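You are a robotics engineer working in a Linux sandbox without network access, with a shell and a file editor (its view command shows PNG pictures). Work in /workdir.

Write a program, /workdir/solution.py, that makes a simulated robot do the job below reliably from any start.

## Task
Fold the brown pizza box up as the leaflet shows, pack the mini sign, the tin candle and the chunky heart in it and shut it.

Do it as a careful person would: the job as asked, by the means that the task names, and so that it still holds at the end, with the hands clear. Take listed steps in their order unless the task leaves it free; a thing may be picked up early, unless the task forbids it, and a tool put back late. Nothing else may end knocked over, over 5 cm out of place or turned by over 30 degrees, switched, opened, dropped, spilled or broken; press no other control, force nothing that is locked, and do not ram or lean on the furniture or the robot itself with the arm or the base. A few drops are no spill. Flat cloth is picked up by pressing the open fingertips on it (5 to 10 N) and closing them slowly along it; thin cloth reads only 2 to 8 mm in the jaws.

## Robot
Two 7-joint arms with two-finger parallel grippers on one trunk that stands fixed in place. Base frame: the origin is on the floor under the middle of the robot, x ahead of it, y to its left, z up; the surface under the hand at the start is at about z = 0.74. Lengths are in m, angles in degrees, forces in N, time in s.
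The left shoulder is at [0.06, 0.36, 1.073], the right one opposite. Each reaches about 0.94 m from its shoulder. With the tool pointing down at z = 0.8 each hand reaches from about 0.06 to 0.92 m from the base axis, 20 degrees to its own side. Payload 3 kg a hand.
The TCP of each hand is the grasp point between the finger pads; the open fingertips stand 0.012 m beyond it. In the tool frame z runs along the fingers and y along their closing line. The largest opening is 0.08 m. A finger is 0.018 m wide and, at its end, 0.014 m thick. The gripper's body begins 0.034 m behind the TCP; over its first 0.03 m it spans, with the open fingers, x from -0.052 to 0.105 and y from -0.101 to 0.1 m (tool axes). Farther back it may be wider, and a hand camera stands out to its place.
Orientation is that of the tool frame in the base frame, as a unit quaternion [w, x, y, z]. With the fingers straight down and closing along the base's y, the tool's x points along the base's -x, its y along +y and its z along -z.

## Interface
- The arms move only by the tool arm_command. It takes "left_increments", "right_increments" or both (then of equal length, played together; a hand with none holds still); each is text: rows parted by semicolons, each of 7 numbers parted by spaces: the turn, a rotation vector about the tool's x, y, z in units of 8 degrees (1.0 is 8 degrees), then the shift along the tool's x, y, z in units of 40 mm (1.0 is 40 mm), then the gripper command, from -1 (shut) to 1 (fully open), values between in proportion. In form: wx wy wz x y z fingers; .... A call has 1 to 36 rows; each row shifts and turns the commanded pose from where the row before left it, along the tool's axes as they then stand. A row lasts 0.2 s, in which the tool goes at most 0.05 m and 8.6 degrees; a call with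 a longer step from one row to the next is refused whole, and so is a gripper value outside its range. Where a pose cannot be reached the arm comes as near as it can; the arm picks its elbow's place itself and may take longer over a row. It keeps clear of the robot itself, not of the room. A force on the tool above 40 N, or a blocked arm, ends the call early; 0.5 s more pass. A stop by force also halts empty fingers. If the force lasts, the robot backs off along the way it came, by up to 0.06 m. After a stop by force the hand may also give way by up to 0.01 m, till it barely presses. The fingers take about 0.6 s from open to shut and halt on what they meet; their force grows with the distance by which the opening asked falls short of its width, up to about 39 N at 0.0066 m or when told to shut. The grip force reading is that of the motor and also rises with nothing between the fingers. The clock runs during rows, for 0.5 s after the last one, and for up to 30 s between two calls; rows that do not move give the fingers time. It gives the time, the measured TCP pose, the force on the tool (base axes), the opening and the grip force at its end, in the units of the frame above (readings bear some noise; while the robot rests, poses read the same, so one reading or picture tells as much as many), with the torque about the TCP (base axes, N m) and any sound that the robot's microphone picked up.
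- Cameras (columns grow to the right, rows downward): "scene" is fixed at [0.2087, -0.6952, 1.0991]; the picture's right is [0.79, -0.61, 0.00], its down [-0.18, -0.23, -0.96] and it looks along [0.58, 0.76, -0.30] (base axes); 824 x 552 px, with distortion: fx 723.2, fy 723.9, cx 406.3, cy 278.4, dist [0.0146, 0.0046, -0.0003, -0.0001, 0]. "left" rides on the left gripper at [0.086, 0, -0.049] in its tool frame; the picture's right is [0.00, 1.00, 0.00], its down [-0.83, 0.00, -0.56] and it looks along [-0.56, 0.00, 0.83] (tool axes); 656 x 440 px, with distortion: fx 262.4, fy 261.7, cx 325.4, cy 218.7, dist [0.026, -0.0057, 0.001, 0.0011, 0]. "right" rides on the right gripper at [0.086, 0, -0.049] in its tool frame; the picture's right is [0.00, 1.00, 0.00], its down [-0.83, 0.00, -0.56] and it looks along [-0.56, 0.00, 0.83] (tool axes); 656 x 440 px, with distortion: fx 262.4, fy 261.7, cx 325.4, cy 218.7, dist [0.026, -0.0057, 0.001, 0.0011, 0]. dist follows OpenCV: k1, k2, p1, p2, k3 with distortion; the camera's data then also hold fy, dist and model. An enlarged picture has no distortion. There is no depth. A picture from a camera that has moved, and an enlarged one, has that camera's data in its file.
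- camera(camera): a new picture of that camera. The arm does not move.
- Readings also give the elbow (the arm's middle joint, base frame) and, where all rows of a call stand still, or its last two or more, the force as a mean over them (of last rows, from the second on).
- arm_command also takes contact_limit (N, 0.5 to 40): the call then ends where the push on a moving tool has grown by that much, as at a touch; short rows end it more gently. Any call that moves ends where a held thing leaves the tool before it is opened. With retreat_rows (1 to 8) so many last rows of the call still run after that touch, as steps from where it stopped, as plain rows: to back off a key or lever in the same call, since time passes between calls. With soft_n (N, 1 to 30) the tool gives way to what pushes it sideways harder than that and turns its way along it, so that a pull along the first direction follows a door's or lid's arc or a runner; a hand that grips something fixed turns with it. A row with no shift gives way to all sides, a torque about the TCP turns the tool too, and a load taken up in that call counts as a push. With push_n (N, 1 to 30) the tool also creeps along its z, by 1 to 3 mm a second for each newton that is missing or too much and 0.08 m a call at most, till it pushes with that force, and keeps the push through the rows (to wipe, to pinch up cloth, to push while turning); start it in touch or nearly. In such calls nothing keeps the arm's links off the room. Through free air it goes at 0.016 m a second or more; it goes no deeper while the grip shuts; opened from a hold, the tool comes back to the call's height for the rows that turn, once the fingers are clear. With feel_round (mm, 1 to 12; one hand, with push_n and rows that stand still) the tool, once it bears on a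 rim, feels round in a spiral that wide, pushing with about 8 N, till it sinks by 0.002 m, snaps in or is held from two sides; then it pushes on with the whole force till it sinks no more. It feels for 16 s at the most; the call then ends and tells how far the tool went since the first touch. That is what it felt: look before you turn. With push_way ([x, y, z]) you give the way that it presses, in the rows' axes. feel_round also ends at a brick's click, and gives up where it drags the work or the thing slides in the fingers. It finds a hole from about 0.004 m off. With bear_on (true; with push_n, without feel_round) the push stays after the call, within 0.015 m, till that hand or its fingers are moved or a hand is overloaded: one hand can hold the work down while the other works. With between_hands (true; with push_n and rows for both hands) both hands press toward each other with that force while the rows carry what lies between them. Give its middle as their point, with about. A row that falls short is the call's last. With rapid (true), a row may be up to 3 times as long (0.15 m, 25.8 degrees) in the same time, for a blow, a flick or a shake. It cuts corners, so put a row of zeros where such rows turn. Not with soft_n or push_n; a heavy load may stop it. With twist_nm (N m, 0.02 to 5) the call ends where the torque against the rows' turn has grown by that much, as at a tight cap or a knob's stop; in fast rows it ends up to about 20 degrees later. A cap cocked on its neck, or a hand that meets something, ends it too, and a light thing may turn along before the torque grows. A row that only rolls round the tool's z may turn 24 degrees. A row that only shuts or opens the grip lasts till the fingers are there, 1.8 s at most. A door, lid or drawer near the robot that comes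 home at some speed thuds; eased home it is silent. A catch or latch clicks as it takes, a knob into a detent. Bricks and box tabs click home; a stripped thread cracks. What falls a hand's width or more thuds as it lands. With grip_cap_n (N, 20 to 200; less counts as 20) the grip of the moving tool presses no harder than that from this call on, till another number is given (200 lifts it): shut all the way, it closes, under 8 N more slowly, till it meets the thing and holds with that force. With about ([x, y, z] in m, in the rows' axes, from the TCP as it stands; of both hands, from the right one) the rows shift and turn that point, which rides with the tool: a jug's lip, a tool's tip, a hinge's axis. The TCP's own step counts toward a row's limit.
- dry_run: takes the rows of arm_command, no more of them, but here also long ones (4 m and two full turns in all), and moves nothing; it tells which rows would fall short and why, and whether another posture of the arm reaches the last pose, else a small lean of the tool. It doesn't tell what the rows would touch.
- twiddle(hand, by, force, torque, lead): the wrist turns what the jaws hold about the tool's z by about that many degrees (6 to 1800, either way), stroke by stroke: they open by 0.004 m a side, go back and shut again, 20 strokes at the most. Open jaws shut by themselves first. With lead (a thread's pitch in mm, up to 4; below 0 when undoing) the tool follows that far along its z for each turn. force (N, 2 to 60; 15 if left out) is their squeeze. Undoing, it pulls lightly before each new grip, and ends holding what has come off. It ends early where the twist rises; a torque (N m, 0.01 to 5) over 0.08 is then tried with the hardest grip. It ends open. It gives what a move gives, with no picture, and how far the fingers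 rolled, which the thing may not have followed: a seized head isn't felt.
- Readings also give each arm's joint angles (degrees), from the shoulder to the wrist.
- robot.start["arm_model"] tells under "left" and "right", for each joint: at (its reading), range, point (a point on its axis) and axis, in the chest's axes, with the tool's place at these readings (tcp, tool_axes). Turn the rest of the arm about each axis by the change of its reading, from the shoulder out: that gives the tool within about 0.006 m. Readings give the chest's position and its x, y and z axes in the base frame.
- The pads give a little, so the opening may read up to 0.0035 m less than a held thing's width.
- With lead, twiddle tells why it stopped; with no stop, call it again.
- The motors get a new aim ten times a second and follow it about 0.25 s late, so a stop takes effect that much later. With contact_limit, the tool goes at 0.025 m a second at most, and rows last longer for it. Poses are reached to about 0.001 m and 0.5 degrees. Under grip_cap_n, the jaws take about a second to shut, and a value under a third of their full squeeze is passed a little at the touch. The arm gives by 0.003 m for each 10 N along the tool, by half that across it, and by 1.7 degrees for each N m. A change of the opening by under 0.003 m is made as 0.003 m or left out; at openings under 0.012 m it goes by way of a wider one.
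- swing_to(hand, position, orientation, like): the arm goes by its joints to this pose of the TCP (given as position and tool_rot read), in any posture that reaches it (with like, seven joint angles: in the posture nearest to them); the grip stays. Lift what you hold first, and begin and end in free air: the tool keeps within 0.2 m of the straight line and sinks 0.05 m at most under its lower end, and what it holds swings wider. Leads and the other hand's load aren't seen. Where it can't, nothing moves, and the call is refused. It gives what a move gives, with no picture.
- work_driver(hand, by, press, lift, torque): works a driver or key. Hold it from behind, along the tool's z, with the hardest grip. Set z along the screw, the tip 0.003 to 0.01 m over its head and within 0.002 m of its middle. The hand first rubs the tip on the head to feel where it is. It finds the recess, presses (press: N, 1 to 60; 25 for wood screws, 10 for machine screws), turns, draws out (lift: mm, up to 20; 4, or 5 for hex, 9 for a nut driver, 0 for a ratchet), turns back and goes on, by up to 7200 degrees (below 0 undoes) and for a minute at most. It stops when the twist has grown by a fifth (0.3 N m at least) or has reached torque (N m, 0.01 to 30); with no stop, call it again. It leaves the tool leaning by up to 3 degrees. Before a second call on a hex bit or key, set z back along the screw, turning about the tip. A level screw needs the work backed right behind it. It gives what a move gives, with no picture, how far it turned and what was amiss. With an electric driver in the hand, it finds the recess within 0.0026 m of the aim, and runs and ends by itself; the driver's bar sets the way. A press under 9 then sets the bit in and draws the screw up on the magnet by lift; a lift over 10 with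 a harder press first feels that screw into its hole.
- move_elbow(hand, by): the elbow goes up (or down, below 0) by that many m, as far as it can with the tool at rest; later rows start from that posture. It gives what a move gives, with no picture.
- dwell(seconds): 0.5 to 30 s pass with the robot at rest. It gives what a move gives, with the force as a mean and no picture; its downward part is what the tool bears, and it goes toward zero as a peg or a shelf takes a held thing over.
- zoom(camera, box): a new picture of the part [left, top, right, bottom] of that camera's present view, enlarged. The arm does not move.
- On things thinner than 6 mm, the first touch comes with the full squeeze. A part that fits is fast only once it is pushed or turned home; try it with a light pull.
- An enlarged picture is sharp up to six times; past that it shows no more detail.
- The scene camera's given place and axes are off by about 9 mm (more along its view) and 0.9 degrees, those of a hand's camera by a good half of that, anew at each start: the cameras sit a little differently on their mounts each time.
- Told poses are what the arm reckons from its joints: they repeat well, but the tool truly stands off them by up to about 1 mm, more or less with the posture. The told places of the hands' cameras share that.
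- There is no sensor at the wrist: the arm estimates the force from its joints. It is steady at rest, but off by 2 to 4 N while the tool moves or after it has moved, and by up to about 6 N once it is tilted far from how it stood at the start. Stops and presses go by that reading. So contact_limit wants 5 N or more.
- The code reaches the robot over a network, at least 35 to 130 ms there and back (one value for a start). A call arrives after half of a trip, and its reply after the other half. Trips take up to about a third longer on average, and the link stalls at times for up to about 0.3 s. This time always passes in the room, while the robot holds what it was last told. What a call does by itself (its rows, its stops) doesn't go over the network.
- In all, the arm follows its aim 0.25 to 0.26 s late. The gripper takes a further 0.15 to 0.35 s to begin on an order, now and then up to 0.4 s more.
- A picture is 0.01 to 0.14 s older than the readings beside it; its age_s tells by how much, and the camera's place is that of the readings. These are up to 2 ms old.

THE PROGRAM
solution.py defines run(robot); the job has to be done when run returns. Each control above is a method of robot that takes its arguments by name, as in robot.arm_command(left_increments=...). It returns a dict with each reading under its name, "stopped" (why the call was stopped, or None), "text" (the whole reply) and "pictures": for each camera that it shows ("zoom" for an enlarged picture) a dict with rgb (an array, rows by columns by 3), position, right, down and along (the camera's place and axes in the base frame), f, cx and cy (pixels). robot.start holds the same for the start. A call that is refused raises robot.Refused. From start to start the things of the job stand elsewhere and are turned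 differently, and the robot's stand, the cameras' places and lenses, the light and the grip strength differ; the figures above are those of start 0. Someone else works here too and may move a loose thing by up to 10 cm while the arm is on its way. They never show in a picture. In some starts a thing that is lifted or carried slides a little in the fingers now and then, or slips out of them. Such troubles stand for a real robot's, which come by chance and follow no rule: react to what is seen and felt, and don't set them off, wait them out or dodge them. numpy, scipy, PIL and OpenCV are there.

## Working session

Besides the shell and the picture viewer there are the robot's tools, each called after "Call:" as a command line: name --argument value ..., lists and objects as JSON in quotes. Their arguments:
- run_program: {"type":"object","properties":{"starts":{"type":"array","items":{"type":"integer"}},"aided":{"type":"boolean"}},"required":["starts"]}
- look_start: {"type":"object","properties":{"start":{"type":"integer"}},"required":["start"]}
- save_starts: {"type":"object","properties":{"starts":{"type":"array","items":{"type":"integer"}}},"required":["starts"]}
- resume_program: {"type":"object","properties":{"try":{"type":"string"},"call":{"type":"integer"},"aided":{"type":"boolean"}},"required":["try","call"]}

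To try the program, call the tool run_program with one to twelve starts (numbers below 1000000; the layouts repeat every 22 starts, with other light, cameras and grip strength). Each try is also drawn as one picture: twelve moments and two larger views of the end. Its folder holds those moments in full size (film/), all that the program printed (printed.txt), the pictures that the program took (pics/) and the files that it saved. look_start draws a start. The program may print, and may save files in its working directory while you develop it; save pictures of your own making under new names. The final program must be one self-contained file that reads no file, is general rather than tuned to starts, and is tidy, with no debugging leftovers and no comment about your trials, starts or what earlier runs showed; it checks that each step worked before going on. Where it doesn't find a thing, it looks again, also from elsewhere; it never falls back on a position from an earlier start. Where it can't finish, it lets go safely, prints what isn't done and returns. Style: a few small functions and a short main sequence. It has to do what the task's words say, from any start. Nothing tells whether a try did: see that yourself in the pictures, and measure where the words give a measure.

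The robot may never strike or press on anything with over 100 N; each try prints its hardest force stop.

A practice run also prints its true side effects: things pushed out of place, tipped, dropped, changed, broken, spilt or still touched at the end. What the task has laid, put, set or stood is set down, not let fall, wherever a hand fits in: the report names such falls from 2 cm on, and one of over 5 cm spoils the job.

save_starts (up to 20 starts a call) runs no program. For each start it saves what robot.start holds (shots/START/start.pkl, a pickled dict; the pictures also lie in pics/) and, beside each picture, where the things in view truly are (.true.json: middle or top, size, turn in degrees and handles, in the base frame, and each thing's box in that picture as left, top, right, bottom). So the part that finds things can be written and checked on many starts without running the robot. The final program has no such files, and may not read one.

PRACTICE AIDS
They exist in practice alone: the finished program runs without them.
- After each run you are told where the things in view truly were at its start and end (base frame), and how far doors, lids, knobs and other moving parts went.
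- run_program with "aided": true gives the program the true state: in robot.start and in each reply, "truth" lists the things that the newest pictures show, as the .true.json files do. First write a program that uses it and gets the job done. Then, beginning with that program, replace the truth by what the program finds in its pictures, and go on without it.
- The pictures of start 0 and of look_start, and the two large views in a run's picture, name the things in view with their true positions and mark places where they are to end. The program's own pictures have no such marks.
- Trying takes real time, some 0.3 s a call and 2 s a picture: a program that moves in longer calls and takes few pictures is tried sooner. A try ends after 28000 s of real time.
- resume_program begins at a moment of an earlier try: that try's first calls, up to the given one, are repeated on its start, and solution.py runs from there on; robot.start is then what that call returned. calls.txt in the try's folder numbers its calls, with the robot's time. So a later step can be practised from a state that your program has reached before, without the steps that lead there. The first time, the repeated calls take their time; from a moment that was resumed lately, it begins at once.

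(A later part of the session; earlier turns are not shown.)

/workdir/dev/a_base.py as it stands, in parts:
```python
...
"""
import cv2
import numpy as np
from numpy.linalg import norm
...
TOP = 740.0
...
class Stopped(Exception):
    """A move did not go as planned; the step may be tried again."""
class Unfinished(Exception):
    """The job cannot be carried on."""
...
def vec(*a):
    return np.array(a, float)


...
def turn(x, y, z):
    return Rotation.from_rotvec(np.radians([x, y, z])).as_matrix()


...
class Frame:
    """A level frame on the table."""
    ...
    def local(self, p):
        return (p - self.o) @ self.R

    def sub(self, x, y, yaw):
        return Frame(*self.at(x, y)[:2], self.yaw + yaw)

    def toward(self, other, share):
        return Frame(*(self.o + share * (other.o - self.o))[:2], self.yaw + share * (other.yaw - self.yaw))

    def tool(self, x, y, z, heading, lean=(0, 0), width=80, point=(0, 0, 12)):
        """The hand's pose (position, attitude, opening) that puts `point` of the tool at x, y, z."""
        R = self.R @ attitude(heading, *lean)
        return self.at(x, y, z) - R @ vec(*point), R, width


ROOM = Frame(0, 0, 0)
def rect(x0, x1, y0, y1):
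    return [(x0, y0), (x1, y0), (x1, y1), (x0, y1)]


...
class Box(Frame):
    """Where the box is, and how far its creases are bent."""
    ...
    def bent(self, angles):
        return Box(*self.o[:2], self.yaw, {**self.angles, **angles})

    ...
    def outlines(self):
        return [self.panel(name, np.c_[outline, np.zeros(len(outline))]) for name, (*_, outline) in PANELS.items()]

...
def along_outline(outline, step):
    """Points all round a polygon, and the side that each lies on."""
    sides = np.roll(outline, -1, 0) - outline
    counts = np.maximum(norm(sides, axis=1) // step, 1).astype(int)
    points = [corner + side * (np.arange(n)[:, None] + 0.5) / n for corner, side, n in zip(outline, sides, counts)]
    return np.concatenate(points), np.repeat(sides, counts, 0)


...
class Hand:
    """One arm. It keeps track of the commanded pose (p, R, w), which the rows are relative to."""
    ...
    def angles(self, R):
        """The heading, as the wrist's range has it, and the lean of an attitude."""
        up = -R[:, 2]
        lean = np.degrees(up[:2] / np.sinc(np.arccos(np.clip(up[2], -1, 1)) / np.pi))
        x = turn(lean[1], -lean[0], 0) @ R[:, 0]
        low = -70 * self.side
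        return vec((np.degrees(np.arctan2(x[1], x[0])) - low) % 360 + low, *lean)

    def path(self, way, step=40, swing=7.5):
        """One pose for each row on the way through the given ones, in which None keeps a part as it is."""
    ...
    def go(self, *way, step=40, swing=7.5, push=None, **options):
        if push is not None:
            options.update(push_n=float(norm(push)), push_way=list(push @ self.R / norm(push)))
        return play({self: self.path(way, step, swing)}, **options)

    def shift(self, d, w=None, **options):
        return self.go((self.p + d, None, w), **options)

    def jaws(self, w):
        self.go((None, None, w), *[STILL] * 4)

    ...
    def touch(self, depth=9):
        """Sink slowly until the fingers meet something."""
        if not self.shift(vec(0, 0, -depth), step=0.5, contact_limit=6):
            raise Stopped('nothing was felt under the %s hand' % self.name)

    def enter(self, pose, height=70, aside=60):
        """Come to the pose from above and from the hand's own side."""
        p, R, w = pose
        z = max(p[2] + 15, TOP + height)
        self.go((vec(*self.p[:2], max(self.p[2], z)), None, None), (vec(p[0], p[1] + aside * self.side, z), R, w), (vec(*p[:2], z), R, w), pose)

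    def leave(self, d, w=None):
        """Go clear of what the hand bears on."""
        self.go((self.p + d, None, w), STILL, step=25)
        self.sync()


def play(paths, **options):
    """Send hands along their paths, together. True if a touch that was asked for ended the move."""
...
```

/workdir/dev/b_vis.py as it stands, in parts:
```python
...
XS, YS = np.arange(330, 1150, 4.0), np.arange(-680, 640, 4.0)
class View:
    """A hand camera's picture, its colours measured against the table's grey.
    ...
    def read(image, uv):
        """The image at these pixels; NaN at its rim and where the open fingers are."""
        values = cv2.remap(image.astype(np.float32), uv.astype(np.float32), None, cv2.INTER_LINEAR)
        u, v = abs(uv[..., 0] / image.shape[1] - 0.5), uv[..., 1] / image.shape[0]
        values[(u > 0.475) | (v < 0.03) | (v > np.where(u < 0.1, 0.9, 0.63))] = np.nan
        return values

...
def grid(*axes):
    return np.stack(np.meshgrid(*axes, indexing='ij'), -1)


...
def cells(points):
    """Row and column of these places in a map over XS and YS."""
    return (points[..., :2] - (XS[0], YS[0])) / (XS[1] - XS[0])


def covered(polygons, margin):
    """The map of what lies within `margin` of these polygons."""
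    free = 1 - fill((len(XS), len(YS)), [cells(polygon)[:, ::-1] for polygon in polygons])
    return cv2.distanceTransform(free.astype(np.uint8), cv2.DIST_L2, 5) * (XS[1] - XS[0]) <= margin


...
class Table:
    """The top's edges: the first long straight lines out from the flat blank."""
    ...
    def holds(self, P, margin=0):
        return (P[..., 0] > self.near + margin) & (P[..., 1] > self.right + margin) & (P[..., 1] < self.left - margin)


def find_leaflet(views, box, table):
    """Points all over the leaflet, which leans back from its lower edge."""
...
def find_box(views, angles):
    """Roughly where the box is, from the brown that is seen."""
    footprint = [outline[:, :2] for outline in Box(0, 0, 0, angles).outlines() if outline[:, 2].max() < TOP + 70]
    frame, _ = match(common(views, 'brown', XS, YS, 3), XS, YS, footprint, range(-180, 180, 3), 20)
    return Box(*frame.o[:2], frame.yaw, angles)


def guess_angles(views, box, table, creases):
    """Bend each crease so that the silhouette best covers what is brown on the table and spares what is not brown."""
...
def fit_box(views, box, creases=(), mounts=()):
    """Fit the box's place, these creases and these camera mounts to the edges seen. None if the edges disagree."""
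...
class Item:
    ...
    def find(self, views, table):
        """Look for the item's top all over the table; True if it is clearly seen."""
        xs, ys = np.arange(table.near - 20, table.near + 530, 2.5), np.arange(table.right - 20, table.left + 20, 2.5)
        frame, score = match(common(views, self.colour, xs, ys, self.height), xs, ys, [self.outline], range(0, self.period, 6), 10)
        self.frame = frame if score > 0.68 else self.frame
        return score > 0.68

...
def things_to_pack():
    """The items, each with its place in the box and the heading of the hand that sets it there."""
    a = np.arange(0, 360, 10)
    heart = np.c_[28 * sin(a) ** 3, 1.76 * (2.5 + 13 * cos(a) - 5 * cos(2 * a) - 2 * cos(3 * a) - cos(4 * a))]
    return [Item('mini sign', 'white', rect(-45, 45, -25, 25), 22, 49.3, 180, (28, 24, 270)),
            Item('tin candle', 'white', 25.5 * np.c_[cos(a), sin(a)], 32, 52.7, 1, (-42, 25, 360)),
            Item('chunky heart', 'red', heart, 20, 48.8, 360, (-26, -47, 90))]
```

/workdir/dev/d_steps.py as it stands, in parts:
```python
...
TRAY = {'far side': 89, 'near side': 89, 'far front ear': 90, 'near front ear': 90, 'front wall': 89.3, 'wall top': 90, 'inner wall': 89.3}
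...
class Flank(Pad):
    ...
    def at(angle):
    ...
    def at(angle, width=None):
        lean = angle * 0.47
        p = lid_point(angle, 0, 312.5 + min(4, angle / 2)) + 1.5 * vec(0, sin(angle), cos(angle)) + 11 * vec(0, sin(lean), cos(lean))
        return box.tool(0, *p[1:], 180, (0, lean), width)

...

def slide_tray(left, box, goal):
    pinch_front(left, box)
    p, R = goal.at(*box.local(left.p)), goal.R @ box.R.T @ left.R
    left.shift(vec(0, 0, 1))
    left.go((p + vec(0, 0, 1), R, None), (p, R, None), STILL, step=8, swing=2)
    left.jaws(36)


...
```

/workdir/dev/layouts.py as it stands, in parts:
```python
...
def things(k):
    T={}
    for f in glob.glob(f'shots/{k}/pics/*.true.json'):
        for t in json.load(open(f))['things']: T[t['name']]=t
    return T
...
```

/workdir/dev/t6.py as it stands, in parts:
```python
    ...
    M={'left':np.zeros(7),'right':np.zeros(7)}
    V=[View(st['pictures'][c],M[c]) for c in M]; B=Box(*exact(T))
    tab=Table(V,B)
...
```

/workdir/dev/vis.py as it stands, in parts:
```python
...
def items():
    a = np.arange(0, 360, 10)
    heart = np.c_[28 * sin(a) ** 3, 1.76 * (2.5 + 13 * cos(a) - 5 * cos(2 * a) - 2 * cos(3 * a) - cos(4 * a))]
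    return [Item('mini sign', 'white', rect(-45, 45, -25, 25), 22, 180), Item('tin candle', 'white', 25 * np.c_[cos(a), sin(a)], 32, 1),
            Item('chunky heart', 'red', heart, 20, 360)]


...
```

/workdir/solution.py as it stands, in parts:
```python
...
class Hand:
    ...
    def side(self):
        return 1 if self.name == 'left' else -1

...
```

View /workdir/dev/m1.png

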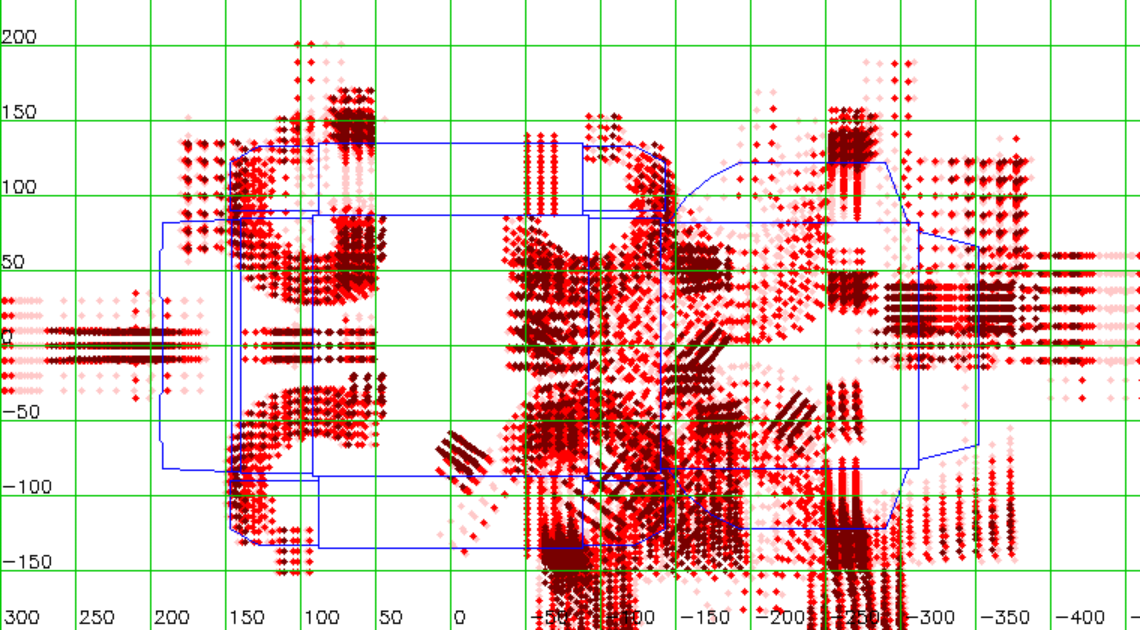

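```bash
cd /workdir; cat > dev/c_job.py <<'E'


# ------------------------------------------------------------------ keeping track

# Where the left and the right hand look from: x, y, height of the fingertips, heading.
OVER_TABLE = (((520, 200, 280, 180), (520, -240, 280, 180)), ((690, 340, 280, 90), (690, -390, 280, 270)))
OVER_BLANK = (((10, 150, 230, 90), (10, -300, 230, 270)),)
OVER_TRAY = (((0, 90, 240, 90), (-150, -160, 250, 180)),)
OVER_STATION = (((-70, 20, 240, 180), (170, -30, 240, 360)),)


class Job:
    """The hands, and what is known of the table and the things on it."""

    def __init__(self, robot):
        self.robot = robot
        self.hands = self.left, self.right = Hand(robot, 'left'), Hand(robot, 'right')
        self.items, self.packed = things_to_pack(), []
        self.box = self.table = self.leaflet = self.station = None
        self.stances = OVER_BLANK

    def view(self, hand):
        return View(self.robot.camera(camera=hand.name)['pictures'][hand.name], hand.mount)

    def views(self, frame, stances, aside=0):
        """Pictures from these stances; with `aside`, from so much higher and farther out."""
        views = []
        for pair in stances:
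            ways = {}
            for hand, (x, y, z, heading) in zip(self.hands, pair):
                p, R, w = frame.tool(x, y + aside * hand.side, z + aside, heading)
                ways[hand] = hand.path([(vec(*hand.p[:2], max(p[2], hand.p[2])), None, None), (p, R, w)])
            with suppress(Stopped):
                play(ways)
            views += [self.view(hand) for hand in self.hands]
        return views

    def survey(self):
        """Find the blank, the table, the leaflet and the items, and learn how the cameras sit."""
        for aside in (0, 40, -40, 80):
            for hand in self.hands:
                hand.mount[:] = 0
            views = self.views(ROOM, OVER_TABLE, aside)
            self.box = fit_box(views, find_box(views, {}), mounts=[hand.mount for hand in self.hands])
            with suppress(Stopped):
                if self.box:
                    self.table = Table(views, self.box)
                    self.leaflet = find_leaflet(views, self.box, self.table)
                    break
        else:
            raise Unfinished('the blank, the table and the leaflet were not all found')
        for item in self.items:
            item.find(views, self.table) or self.search(item)

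    def search(self, item):
        for aside in (0, -70, 60, -120):
            views = self.views(ROOM, OVER_TABLE, aside if self.stances is OVER_BLANK else abs(aside))
            if any(item.find(some, self.table) for some in (views, *zip(views))):
                return
        raise Unfinished('the %s was not found' % item.name)

    def look(self, expected=()):
        """See where the box is now, and how far the creases that are expected to have changed are bent."""
        box = self.box.bent(dict(expected))
        for aside in (0, 70, 130):
            views = self.views(box, self.stances, aside)
            seen = self.measure(views, box, expected) or self.measure(views, find_box(views, box.angles), expected)
            if seen:
                self.box = seen
                for item in self.items:
                    item in self.packed or item.find(views, self.table)
                return
        raise Unfinished('the box was not recognised')

    def measure(self, views, box, creases):
        box = guess_angles(views, box, self.table, creases)
        return fit_box(views, box, list(creases))

    def let_go(self):
        """Open what is gripped and take both hands off the work, the one that pushed first."""
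        for hand in sorted(self.hands, key=lambda hand: -norm(hand.way_out)):
            with suppress(Stopped):
                if hand.w == 0 and hand.width > 1:
                    hand.jaws(min(80, hand.width + 20))
                if hand.way_out.any():
                    hand.leave(hand.way_out)
            with suppress(Stopped):
                hand.leave(vec(0, 0, max(0, TOP + 130 - hand.p[2])))
            hand.way_out = np.zeros(3)

    def stand_back(self, *hands):
        """Wait high up, each hand on its own side."""
        play({hand: hand.path([(vec(*hand.p[:2], max(hand.p[2], TOP + 260)), None, None),
                               ROOM.tool(self.table.near + 110, 30 + 400 * hand.side, 260, 180 - 90 * hand.side)]) for hand in hands})


# ------------------------------------------------------------------ carrying

# Where the card and the hands come near the table during the folding, in the box's frame.
WORKROOM = [rect(-150, 150, -305, 190), rect(0, 185, 35, 115), rect(0, 172, -300, -240), rect(-95, 95, 0, 205),
            rect(-25, 25, 0, 285), rect(-150, 135, -392, 0), rect(-30, 70, -425, 0)]


class Grip:
    """How a hand holds an item: its heading in the item's frame, and its lean about and across the closing line."""

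    def __init__(self, hand, item, heading, pitch=0, roll=0):
        self.hand, self.item, self.heading, self.pitch, self.roll = hand, item, heading, pitch, roll
        self.opening = item.width + 22

    def pose(self, frame, z=0, width=None):
        height = max(9, self.item.height - 19) + 0.3 * abs(self.roll)
        return frame.sub(0, 0, self.heading).tool(0, 0, z + height, 0, (-self.pitch, self.roll), self.opening if width is None else width)

    def clearance(self, frame, obstacles):
        """How far the hand stays off the obstacles; below zero if it is out of reach or would meet the table."""
        p, R, w = self.pose(frame)
        to_shoulder = (self.hand.shoulder - p) @ R + (0, 0, 210)
        if np.hypot(norm(to_shoulder[:2]) - 88, to_shoulder[2]) > 708:
            return -1
        parts = [((-9, 9), (s * w / 2, s * (w / 2 + 15)), (-8, 12)) for s in (1, -1)]
        parts += [((-30, 30), (-100, 100), (-90, -34)), ((-52, 105), (-30, 30), (-100, -50)), ((-50, 50), (-50, 50), (-280, -100))]
        points = np.concatenate([grid(*[np.linspace(a, b, 2 + int(abs(b - a) / 18)) for a, b in part]).reshape(-1, 3) for part in parts]) @ R.T + p
        return obstacles.query(points)[0].min() if points[:, 2].min() > TOP + 2 else -1


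def obstacles_to(job, item):
    card = np.concatenate([along_outline(outline, 8)[0] for outline in job.box.outlines()])
    others = [other.points(other.frame) for other in job.items if other is not item]
    return cKDTree(np.concatenate([job.leaflet, card[card[:, 2] > TOP + 8], *others]))


def way_to(job, hand, pose, z):
    """The way, at the height z, to above a pose, by a lane that is clear of both the leaflet and the lid."""
    (x, y, _), R, w = pose
    lane = job.table.near + 180
    return [(vec(*hand.p[:2], z), None, None), (vec(lane, hand.p[1], z), None, None), (vec(lane, y, z), R, w), (vec(x, y, z), R, w)]


def choose_grip(job, item):
    """The plainest grip that is within reach and clear of other things."""
    obstacles, options = obstacles_to(job, item), []
    for hand in job.hands:
        for heading in range(0, 360, 15 if item.period == 1 else 180):
            for pitch, roll in grid((0, -8, 8, 16, 24, 32, 40, 46), (0, 5, -5, 10, -10)).reshape(-1, 2):
                grip = Grip(hand, item, heading, pitch, roll)
                room = grip.clearance(item.frame, obstacles)
                twist = abs(hand.angles(grip.pose(item.frame)[1])[0] - 180 + 60 * hand.side)
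                if room > 0 and twist < 170:
                    options.append((3 * abs(pitch) + 6 * abs(roll) + 500 / min(room, 30) + twist / 20 + abs(item.frame.o[1] - hand.shoulder[1]) / 5, grip))
    for _, grip in sorted(options, key=lambda option: option[0])[:40]:
        pose = grip.pose(item.frame)
        if grip.hand.can(*way_to(job, grip.hand, pose, TOP + 260)[:3], (pose[0] - 100 * pose[1][:, 2], None, None), pose):
            return grip
    raise Unfinished('the %s is out of reach' % item.name)


def sight(job, grip, frame):
    """Look at the item from just behind the grip; True if it is seen."""
    p, R, _ = grip.pose(frame)
    grip.hand.go((p - 100 * R[:, 2], R, 80))
    grip.item.frame = frame
    return grip.item.sight(job.view(grip.hand))


def pick(job, item):
    """Take hold of the item, which may not be where it was seen last. Gives the grip."""
    for _ in range(5):
        grip, known = choose_grip(job, item), item.frame
        hand = grip.hand
        job.stand_back(*[other for other in job.hands if other is not hand])
        hand.go(*way_to(job, hand, grip.pose(known), TOP + 260)[:3])
        if not sight(job, grip, known):
            job.search(item)
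            continue
        turned = (item.frame.yaw - known.yaw + item.period / 2) % item.period - item.period / 2
        item.frame = Frame(*item.frame.o[:2], known.yaw + turned)
        if norm(item.frame.o - known.o) < 15 and abs(turned) < 12:
            p, R, w = grip.pose(item.frame)
            hand.go((p - 40 * R[:, 2], R, w))
            if not hand.go((p, R, w), step=5, contact_limit=10):
                hand.jaws(0)
                if abs(hand.width - item.width) < 4:
                    return grip
                hand.jaws(80)
            hand.go((p - 100 * R[:, 2], R, 80))
    raise Unfinished('the %s could not be gripped' % item.name)


def lower(job, grip, frame, level):
    """Carry the item over what stands in its way and lower it until it touches. Gives how much too high that is."""
    hand, grip.roll = grip.hand, 0
    p, R, w = grip.pose(frame, level, 0)
    clear = 62 if job.box.angles else 42
    hand.go(*way_to(job, hand, (p, R, w), p[2] - level + clear), step=25, swing=6)
    if abs(hand.width - grip.item.width) > 8:
        raise Stopped('the %s has slipped' % grip.item.name)
    hand.go((p + vec(0, 0, 5), R, w), step=5, contact_limit=8) or hand.touch(12)
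    return hand.pose()[0][2] - p[2]


def release(job, grip, frame, gap):
    hand = grip.hand
    hand.shift(vec(0, 0, 0.5))
    hand.jaws(hand.width + gap)
    hand.shift(-70 * hand.R[:, 2], step=20)
    sight(job, grip, frame) or job.search(grip.item)


def workroom(job):
    """The map of where no item may stand: round the folding station, and on the box's way there."""
    polygons = [np.array([job.station.at(*corner) for corner in polygon]) for polygon in WORKROOM]
    for share in np.linspace(0, 1, 25):
        frame = job.box.toward(job.station, share)
        polygons += Box(*frame.o[:2], frame.yaw, job.box.angles).outlines()
    return covered(polygons, 6)


def within(area, points):
    return area[tuple(np.clip(cells(points).round().astype(int), 0, np.subtract(area.shape, 1)).T)].any()


def parking_place(job, grip):
    """The nearest place out of the way at which the item can be set down, and later taken with an upright hand."""
    item, hand, obstacles = grip.item, grip.hand, obstacles_to(job, grip.item)
    taken = cv2.dilate(workroom(job).astype(np.uint8), np.ones((5, 5))) > 0
    places = grid(XS[::3], YS[::3])
    places = places[job.table.holds(places, 30) & ~taken[::3, ::3] & (norm(places - hand.shoulder[:2], axis=-1) < 792)]
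    options = [(norm(place - item.frame.o[:2]) + abs(by) / 2, *place, item.frame.yaw + by) for place in places for by in range(-180, 180, 30)]
    for least in (25, 12, 5):
        for _, *pose in sorted(options):
            frame = Frame(*pose)
            points = item.points(frame)
            if within(taken, points) or not job.table.holds(points, -3).all() or obstacles.query(points)[0].min() < least + 10:
                continue
            grips = Grip(hand, item, grip.heading, grip.pitch), Grip(hand, item, grip.heading)
            if all(g.clearance(frame, obstacles) > least for g in grips) and hand.can(*way_to(job, hand, grips[0].pose(frame), TOP + 70), grips[0].pose(frame)):
                return frame
    return item.frame


def park(job, grip):
    frame = parking_place(job, grip)
    lower(job, grip, frame, 0)
    release(job, grip, frame, 20)


def carry(job, item, put):
    """Pick the item and put it somewhere. If that goes wrong, let go of it low and find it again."""
    try:
        put(job, pick(job, item))
    except Stopped:
        for hand in job.hands:
            if hand.w == 0 and hand.width > 10:
                with suppress(Stopped):
                    hand.touch(90)
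        job.let_go()
        job.search(item)


def make_room(job):
    """Move the items that are in the way of the folding."""
    for _ in range(8):
        area = workroom(job)
        blocking = [item for item in job.items if within(area, item.points(item.frame))]
        if not blocking:
            return
        carry(job, min(blocking, key=lambda item: item.frame.o[0]), park)
    raise Unfinished('there is no room to fold the box')


def put_in_box(job, grip):
    """Set the item on its spot in the box. One that is held askew, or meets something, is set aside for a new grip."""
    item, (x, y, heading) = grip.item, grip.item.spot
    if grip.pitch:
        return park(job, grip)
    frame = job.box.sub(x, y, heading - grip.heading)
    if lower(job, grip, frame, 3) > 9:
        return park(job, grip)
    release(job, grip, frame, 7)


def pack(job, item):
    for _ in range(6):
        carry(job, item, put_in_box)
        job.look()
        x, y, _ = job.box.local(item.points(item.frame)).T
        if abs(x).max() < 77 and -86 < y.min() and y.max() < 75:
            return job.packed.append(item)
    raise Unfinished('the %s is not in the box' % item.name)
E
cat > dev/e_main.py <<'E'


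# ------------------------------------------------------------------ the job

def drag(left, right, box, goal):
    """Slide the open blank with a fingertip of each hand pressed on it."""
    spots = {left: (0, -15, (4, 5)), right: (0, -260, (-15, -12))}
    for hand, (x, y, lean) in spots.items():
        hand.enter(box.tool(x, y, 9, 180, lean, 0))
        hand.touch()
    count = int(max(norm(box.at(x, y) - goal.at(x, y)) for x, y, _ in spots.values()) / 5) + 2
    frames = [box.toward(goal, share) for share in np.linspace(0, 1, count + 1)]
    play({hand: [(hand.p + frame.at(x, y) - box.at(x, y), hand.R, 0) for frame in frames] for hand, (x, y, _) in spots.items()}, push_n=6)


def attempt(job, move, *args):
    """Make a move with both hands, and take them off the work however it went."""
    with suppress(Stopped):
        if job.stances is OVER_BLANK:
            play({hand: hand.path([(hand.p + vec(0, 110 * hand.side, 0), None, None)]) for hand in job.hands})
        move(job.left, job.right, job.box, *args)
    job.let_go()


def align(job, slack):
    """Bring the box to within `slack` of its station."""
    for _ in range(8):
        if job.stances is OVER_BLANK:
            make_room(job)
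        if all((abs(job.box.at(0, y) - job.station.at(0, y))[:2] < (slack, 3 * slack)).all() for y in (0, -270)):
            return
        attempt(job, slide_tray if job.box.angles.get('front wall', 0) > 80 else drag, job.station)
        job.box = Box(*job.station.o[:2], job.station.yaw, job.box.angles)
        job.look()
    raise Unfinished('the box could not be moved into place')


def fold(job, move, expected, least, slack=25):
    """Make a move until the first of the expected creases are seen bent by at least the angles `least`."""
    for _ in range(4):
        align(job, slack)
        attempt(job, move)
        job.look(expected)
        if all(job.box.angles[crease] >= angle for crease, angle in zip(expected, least)):
            return
    raise Unfinished('the %s would not stay folded' % next(iter(expected)))


def fold_tray(job):
    table = job.table
    job.station = Frame(table.near + 93, np.clip(110, table.right + 385, table.left - 220), 0)
    fold(job, fold_far_side, {'far side': 76, 'far front ear': -10, 'far back ear': -10}, [60], slack=6)
    fold(job, fold_near_side, {'near side': 76, 'near front ear': -10, 'near back ear': -10}, [55])
    fold(job, fold_front_ears, {'far front ear': 78, 'near front ear': 78, 'far side': 84, 'near side': 84}, [45, 45])
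    fold(job, crease_front, {'wall top': 25, 'front wall': 8, 'inner wall': 5}, [12])
    fold(job, roll_front, {'front wall': 89, 'wall top': 90, 'inner wall': 89, 'far side': 89, 'near side': 89}, [80, 70, 60])
    job.box = job.box.bent(TRAY)
    fold(job, fold_back_ears, {'far back ear': 90, 'near back ear': 90}, [45, 45])


def fold_lid(job):
    fold(job, fold_far_wing, {'far wing': 50}, [35])
    fold(job, fold_near_wing, {'near wing': 50}, [30], slack=15)
    fold(job, fold_flap, {'flap': 88}, [70])
    fold(job, lift_lid, {'back wall': 15, 'lid': 0}, [9])
    job.stances = OVER_TRAY
    fold(job, raise_back, {'back wall': 41, 'lid': 22, 'far wing': 42, 'near wing': 42}, [30])


def pack_items(job):
    job.station, job.stances = Frame(job.table.near + 80, 40, -60), OVER_STATION
    align(job, 12)
    for item in job.items:
        pack(job, item)


def shut_lid(job):
    attempt(job, tuck_wings)
    job.look({'lid': 65, 'back wall': 85})
    attempt(job, press_lid)
    job.look({'lid': 90, 'back wall': 90})


def run(robot):
    job = Job(robot)
    steps = [('find the things', Job.survey), ('fold the tray', fold_tray), ('fold the lid and the back wall', fold_lid),
             ('pack the items', pack_items), ('shut the lid', shut_lid)]
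    try:
        while steps:
            steps[0][1](job)
            steps.pop(0)
    except (Unfinished, Stopped, robot.Refused) as trouble:
        print('Not done: %s (%s).' % (', '.join(name for name, _ in steps), trouble))
    job.let_go()
E
python3 - <<'E'
s=open('/workdir/dev/a_base.py').read()
s=s.replace('import cv2\n','from contextlib import suppress\n\nimport cv2\n')
s=s.replace("""    def shift(self, d, w=None, **options):""","""    def can(self, *way):
        \"\"\"Whether the arm could go through these poses.\"\"\"
        state = self.p, self.R, self.w
        rows = self.rows(self.path(way, 150, 30))
        self.p, self.R, self.w = state
        try:
            return self.name + ' hand would fall short' not in self.robot.dry_run(**{self.name + '_increments': rows})
        except self.robot.Refused:
            return False

    def shift(self, d, w=None, **options):""")
open('/workdir/dev/a_base.py','w').write(s)
s=open('/workdir/dev/d_steps.py').read()
s=s.replace("def slide_tray(left, box, goal):","def slide_tray(left, right, box, goal):")
open('/workdir/dev/d_steps.py','w').write(s)
E
cat > dev/z_dbg.py <<'E'


# ---- development only
import pickle, time
np.set_printoptions(precision=1, suppress=True, linewidth=200)
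NAMES = {'left side': 'far side', 'right side': 'near side', 'left front ear': 'far front ear', 'right front ear': 'near front ear', 'left back ear': 'far back ear',
         'right back ear': 'near back ear', 'left lid wing': 'far wing', 'right lid wing': 'near wing', 'lid flap': 'flap'}
D = {'n': 0, 'T': {}, 'job': None, 't': 0}
def short(n): return ''.join(w[0] for w in n.split()) if ' ' in n else n
def true_pose(T):
    A, B = [], []
    for n, a in (('', (0, 0)), (' right side', (-86.6, 0)), (' left side', (86.6, 0)), (' front wall', (0, 91.5)), (' back wall', (0, -91.5))):
        t = T.get('brown pizza box' + n)
        if t: A.append(a); B.append(t.get('pivot', t['centre'])[:2])
    if len(A) < 2: return None
    A, B = np.array(A), np.array(B) * 1000; a, b = A - A.mean(0), B - B.mean(0)
    yaw = np.degrees(np.arctan2((a[:, 0] * b[:, 1] - a[:, 1] * b[:, 0]).sum(), (a * b).sum()))
    return vec(*(B.mean(0) - turn(0, 0, yaw)[:2, :2] @ A.mean(0)), yaw)
def log(*a): print('%d/%ds' % (D['n'], D['t']), *a)
class Spy:
    def __init__(self, robot): self.r, self.start, self.Refused = robot, robot.start, robot.Refused
    def __getattr__(self, k):
        def call(**kw):
            D['n'] += 1
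            r = getattr(self.r, k)(**kw)
            D['t'] = r.get('time', D['t'])
            D['T'].update({t['name']: t for t in r.get('truth') or []} if k == 'camera' else {})
            for l in r['text'].split('\n'):
                if 'heard' in l: log('  ', l)
            return r
        return call
def _stopped(self, *a): Exception.__init__(self, *a); log('  STOP', str(a[0])[:150], [h.pose()[0] - h.p for h in D['job'].hands] if 'short' in str(a[0]) else '')
Stopped.__init__ = _stopped
def report(job, tag, expected=()):
    T, b = D['T'], job.box
    A = {NAMES.get(n[16:], n[16:]): t['now'] for n, t in T.items() if 'now' in t}
    tp = true_pose(T)
    log(tag, vec(*b.o[:2], b.yaw), '' if tp is None else 'err %s' % (vec(*b.o[:2], b.yaw) - tp), ' '.join('%s=%.0f(%s)' % (short(c), b.angles[c], '%.0f' % A[c] if c in A else '') for c in expected))
def save(job, tag):
    state = {k: (vars(v) if isinstance(v, (Frame, Table)) else v) for k, v in vars(job).items() if k in ('box', 'table', 'leaflet', 'station', 'stances')}
    state.update(mounts=[h.mount for h in job.hands], items=[i.frame and vars(i.frame) for i in job.items], packed=len(job.packed))
    pickle.dump(state, open('state_%d.pkl' % D['n'], 'wb'))
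def restore(robot, s):
    job = Job(Spy(robot))
    def make(cls, d):
        if d is None: return None
        o = cls.__new__(cls); o.__dict__.update(d); return o
    job.box, job.table, job.station, job.leaflet = make(Box, s['box']), make(Table, s['table']), make(Frame, s['station']), s['leaflet']
    job.stances = [x for x in (OVER_BLANK, OVER_TRAY, OVER_STATION) if x == s['stances']][0] if s['stances'] in (OVER_BLANK, OVER_TRAY, OVER_STATION) else OVER_STATION
    for h, m in zip(job.hands, s['mounts']): h.mount[:] = m
    for i, f in zip(job.items, s['items']): i.frame = make(Frame, f)
    job.packed = job.items[:s['packed']]
    return job
def wrap(owner, name, after):
    f = owner[name] if isinstance(owner, dict) else getattr(owner, name)
    def g(*a, **k):
        r = f(*a, **k); after(r, *a, **k); return r
    g.__name__ = name
    owner.__setitem__(name, g) if isinstance(owner, dict) else setattr(owner, name, g)
def item_err(item):
    t = D['T'].get(item.name)
    return '%s %s' % (vec(*item.frame.o[:2], item.frame.yaw), '' if not t else 'err %s' % vec(*(item.frame.o[:2] - vec(*t['centre'][:2]) * 1000), (item.frame.yaw - t['yaw'] + item.period / 2) % item.period - item.period / 2))
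def _survey(r, job):
    report(job, 'survey'); log(' table', vec(job.table.near, job.table.right, job.table.left), 'leaflet', job.leaflet[0, :2], job.leaflet[-23, :2], [h.mount for h in job.hands])
    log(' ', *[item_err(i) for i in job.items]); save(job, '')
wrap(Job, '__init__', lambda r, job, robot: D.update(job=job))
wrap(Job, 'survey', _survey)
_views = Job.views
def _fresh(self, *a):
    D['T'] = {}; return _views(self, *a)
Job.views = _fresh
wrap(Job, 'look', lambda r, job, expected=(): (report(job, ' look', expected), save(job, '')))
wrap(Job, 'search', lambda r, job, item: log('  searched', item.name, item_err(item)))
wrap(Item, 'sight', lambda r, item, view: log('  sight', item.name, r, item_err(item)))
wrap(globals(), 'fit_box', lambda r, *a, **k: r or log('  fit failed'))
wrap(globals(), 'choose_grip', lambda g, job, item: log('  grip', item.name, g.hand.name, 'h %.0f' % g.hand.angles(g.pose(item.frame)[1])[0], g.pitch, g.roll, 'room %.0f' % g.clearance(item.frame, obstacles_to(job, item))))
wrap(globals(), 'pick', lambda g, job, item: log('  held %.1f' % g.hand.width))
wrap(globals(), 'lower', lambda r, job, g, f, level: log('  lowered %.1f' % r, vec(*f.o[:2], f.yaw), 'w %.1f' % g.hand.width))
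_attempt = attempt
def attempt(job, move, *a):
    log(move.__name__); _attempt(job, move, *a)
_run = run
def run(robot): _run(Spy(robot))
E
cat > dev/build <<'E'
#!/bin/sh
# build            -> final solution;  build dbg -> with logging;  build res TRY CALL <<code -> resume helper
cd /workdir/dev
cat a_base.py b_vis.py c_job.py d_steps.py e_main.py > ../solution.py
[ -n "$1" ] && cat z_dbg.py >> ../solution.py
if [ "$1" = res ]; then
python3 - "$2" "$3" >> ../solution.py <<'P'
import sys,base64
print("STATE = pickle.loads(__import__('base64').b64decode(%r))" % base64.b64encode(open('/workdir/runs/%s/state_%s.pkl'%(sys.argv[1],sys.argv[2]),'rb').read()))
print("def run(robot):\n    job = restore(robot, STATE); D['n'] = %s\n    try: go(job)\n    except (Unfinished, Stopped) as e: print('Not done', e)" % sys.argv[2])
P
cat >> ../solution.py
fi
[ "$1" = add ] && cat >> ../solution.py
python3 -c "exec(open('/workdir/solution.py').read())"
E
sh dev/build dbg; wc solution.py
```

```text
 1276  7857 59158 solution.py
```

Call:
run_program --starts '[6]' --aided true

```text
start 6: the program ran to its end; ended at 469 s after 247 calls; force stops 0; side effects: none; picture: runs/085_start6/film.png
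truly, at the start (base frame, m): brown pizza box middle [0.574, 0.095, 0.741], turned -177.0 degrees; mini sign middle [0.618, -0.327, 0.751], turned -92.0 degrees; brown pizza box inside top [0.574, 0.094, 0.743], turned -177.0 degrees; tin candle middle [0.844, -0.317, 0.756], turned -105.0 degrees; chunky heart middle [0.659, 0.348, 0.75], turned 83.0 degrees; brown pizza box front wall middle [0.567, 0.211, 0.741], turned to -0.0 degrees (shut 90.0, open 0.0); brown pizza box wall top middle [0.566, 0.238, 0.741], turned to -0.0 degrees (shut 90.0, open 0.0); brown pizza box inner wall middle [0.564, 0.265, 0.741], turned to 0.0 degrees (shut 90.0, open 0.0); brown pizza box left front ear middle [0.678, 0.219, 0.741], turned to -0.0 degrees (shut 90.0, open 0.0); brown pizza box left side middle [0.684, 0.102, 0.741], turned to 0.0 degrees (shut 90.0, open 0.0); brown pizza box right front ear middle [0.457, 0.206, 0.741], turned to -0.0 degrees (shut 90.0, open 0.0); brown pizza box right lid wing middle [0.486, -0.139, 0.741], turned to 0.0 degrees (shut 90.0, open 0.0); brown pizza box right side middle [0.463, 0.089, 0.741], turned to -0.0 degrees (shut 90.0, open 0.0); brown pizza box lid flap middle [0.593, -0.236, 0.741], turned to 0.0 degrees (shut 90.0, open 0.0); brown pizza box lid middle [0.587, -0.131, 0.741], turned to 0.0 degrees (shut 90.0, open 0.0); brown pizza box back wall middle [0.58, -0.02, 0.741], turned to -0.0 degrees (shut 90.0, open 0.0)
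truly, at the end (base frame, m): brown pizza box middle [0.551, 0.108, 0.741], turned -176.0 degrees; mini sign middle [0.666, -0.346, 0.751], turned -93.0 degrees; brown pizza box inside top [0.551, 0.106, 0.743], turned -176.0 degrees; tin candle middle [0.844, -0.317, 0.756], turned -105.0 degrees; chunky heart middle [0.665, 0.364, 0.75], turned 84.0 degrees; brown pizza box left front ear middle [0.612, 0.21, 0.773], turned to 70.9 degrees (shut 90.0, open 0.0); brown pizza box right front ear middle [0.478, 0.2, 0.773], turned to 72.5 degrees (shut 90.0, open 0.0); brown pizza box wall top middle [0.541, 0.251, 0.742], turned to 0.8 degrees (shut 90.0, open 0.0); brown pizza box inner wall middle [0.54, 0.278, 0.742], turned to -0.9 degrees (shut 90.0, open 0.0); brown pizza box front wall middle [0.543, 0.224, 0.742], turned to 0.4 degrees (shut 90.0, open 0.0); brown pizza box lid flap middle [0.574, -0.223, 0.742], turned to 0.1 degrees (shut 90.0, open 0.0); brown pizza box lid middle [0.567, -0.118, 0.742], turned to -0.3 degrees (shut 90.0, open 0.0); brown pizza box left lid wing middle [0.667, -0.114, 0.742], turned to 0.2 degrees (shut 90.0, open 0.0); brown pizza box right lid wing middle [0.466, -0.128, 0.742], turned to 0.2 degrees (shut 90.0, open 0.0); brown pizza box left side middle [0.645, 0.114, 0.764], turned to 71.4 degrees (shut 90.0, open 0.0); brown pizza box right side middle [0.458, 0.102, 0.765], turned to 72.5 degrees (shut 90.0, open 0.0)
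truly, parts that move: brown pizza box front wall turns from 90 (shut) to 0 (open) degrees: -0 at the start, -0 to 0.8 on the way, 0.4 at the end; brown pizza box wall top turns from 90 (shut) to 0 (open) degrees: -0 at the start, -0.6 to 0.8 on the way, 0.8 at the end; brown pizza box inner wall turns from 90 (shut) to 0 (open) degrees: 0 at the start, -1.2 to 0 on the way, -0.9 at the end; brown pizza box left front ear turns from 90 (shut) to 0 (open) degrees: -0 at the start, -17.3 to 71.3 on the way, 70.9 at the end; brown pizza box left side turns from 90 (shut) to 0 (open) degrees: 0 at the start, 0 to 143.3 on the way, 71.4 at the end; brown pizza box right front ear turns from 90 (shut) to 0 (open) degrees: -0 at the start, -23.3 to 72.9 on the way, 72.5 at the end; brown pizza box right lid wing turns from 90 (shut) to 0 (open) degrees: 0 at the start, 0 to 0.3 on the way, 0.2 at the end; brown pizza box right side turns from 90 (shut) to 0 (open) degrees: -0 at the start, -0.2 to 145.8 on the way, 72.5 at the end
6/4s   STOP the leaflet was not seen 
12/13s   STOP the leaflet was not seen 
18/21s   STOP the leaflet was not seen 
30/38s   searched chunky heart [659.5 349.9  90. ] err [0.5 1.9 7. ]
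30/38s survey [574.2  96.1   3.1] err [ 0.4  1.  -0.1] 
30/38s  table [ 454.5 -387.6  430.4] leaflet [ 864.  -236.8] [820.  180.8] [array([ 0.2,  0.4,  0.2,  2.5,  0.7, -4.3,  0.3]), array([ 0.1, -0.4, -0.1, -0.5,  1.9,  3.7,  0.1])]
30/38s   [ 617.  -325.1   90. ] err [-1.   1.9  2. ] [ 842.  -315.1    0. ] err [-2.   1.9  0. ] [659.5 349.9  90. ] err [0.5 1.9 7. ]
31/38s   grip mini sign right h 270 0 0 room 102
35/44s   sight mini sign True [ 615.2 -324.8   87. ] err [-2.8  2.2 -1. ]
38/51s   held 49.3
42/59s   lowered -0.8 [ 666. -344.   87.] w 49.3
47/65s   sight mini sign True [ 662.9 -343.1   87. ] err [-3.1  2.9  0. ]
47/65s drag
58/92s  look [550.3 107.    1.4] err [ 0.2  0.7 -0.5] 
59/92s   grip chunky heart left h 90 0 0 room 157
63/97s   sight chunky heart True [660.4 347.6  82.5] err [ 1.4 -0.4 -0.5]
66/103s   held 48.6
70/111s   lowered -0.4 [666.  364.   82.5] w 48.6
75/117s   sight chunky heart True [666.2 363.5  84. ] err [ 1.2 -0.5  0. ]
75/117s drag
86/141s  look [548.6 108.6   0.7] err [ 0.3  1.  -0.3] 
86/141s fold_far_side
116/199s  look [545.6 110.2   2.3] err [-0.   1.  -0.4] fs=70(74) ffe=-8(-7) fbe=-6(-7)
116/199s fold_near_side
130/229s  look [547.4 109.1   3. ] err [-0.2  0.9 -0.3] ns=73(75) nfe=-12(-11) nbe=14()
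130/229s fold_front_ears
145/262s  look [547.7 109.1   3.1] err [-0.7  0.7 -0.4] ffe=74(71) nfe=75(73) fs=67(71) ns=68(73)
145/262s crease_front
170/313s  look [548.4 109.1   3.2] err [-0.5  0.6 -0.5] wt=-7(-0) fw=5(0) iw=-1(-0)
170/313s crease_front
195/364s  look [549.3 109.4   3.3] err [-0.3  1.  -0.3] wt=-8(0) fw=6(1) iw=-1(-1)
195/364s crease_front
220/416s  look [550.7 109.    3.4] err [-0.4  0.8 -0.5] wt=-11(0) fw=6(0) iw=3(-1)
220/416s crease_front
245/466s  look [551.2 108.9   3.5] err [-0.2  0.9 -0.5] wt=-8(1) fw=4(0) iw=2(-1)
Not done: fold the tray, fold the lid and the back wall, pack the items, shut the lid (the wall top would not stay folded).
```

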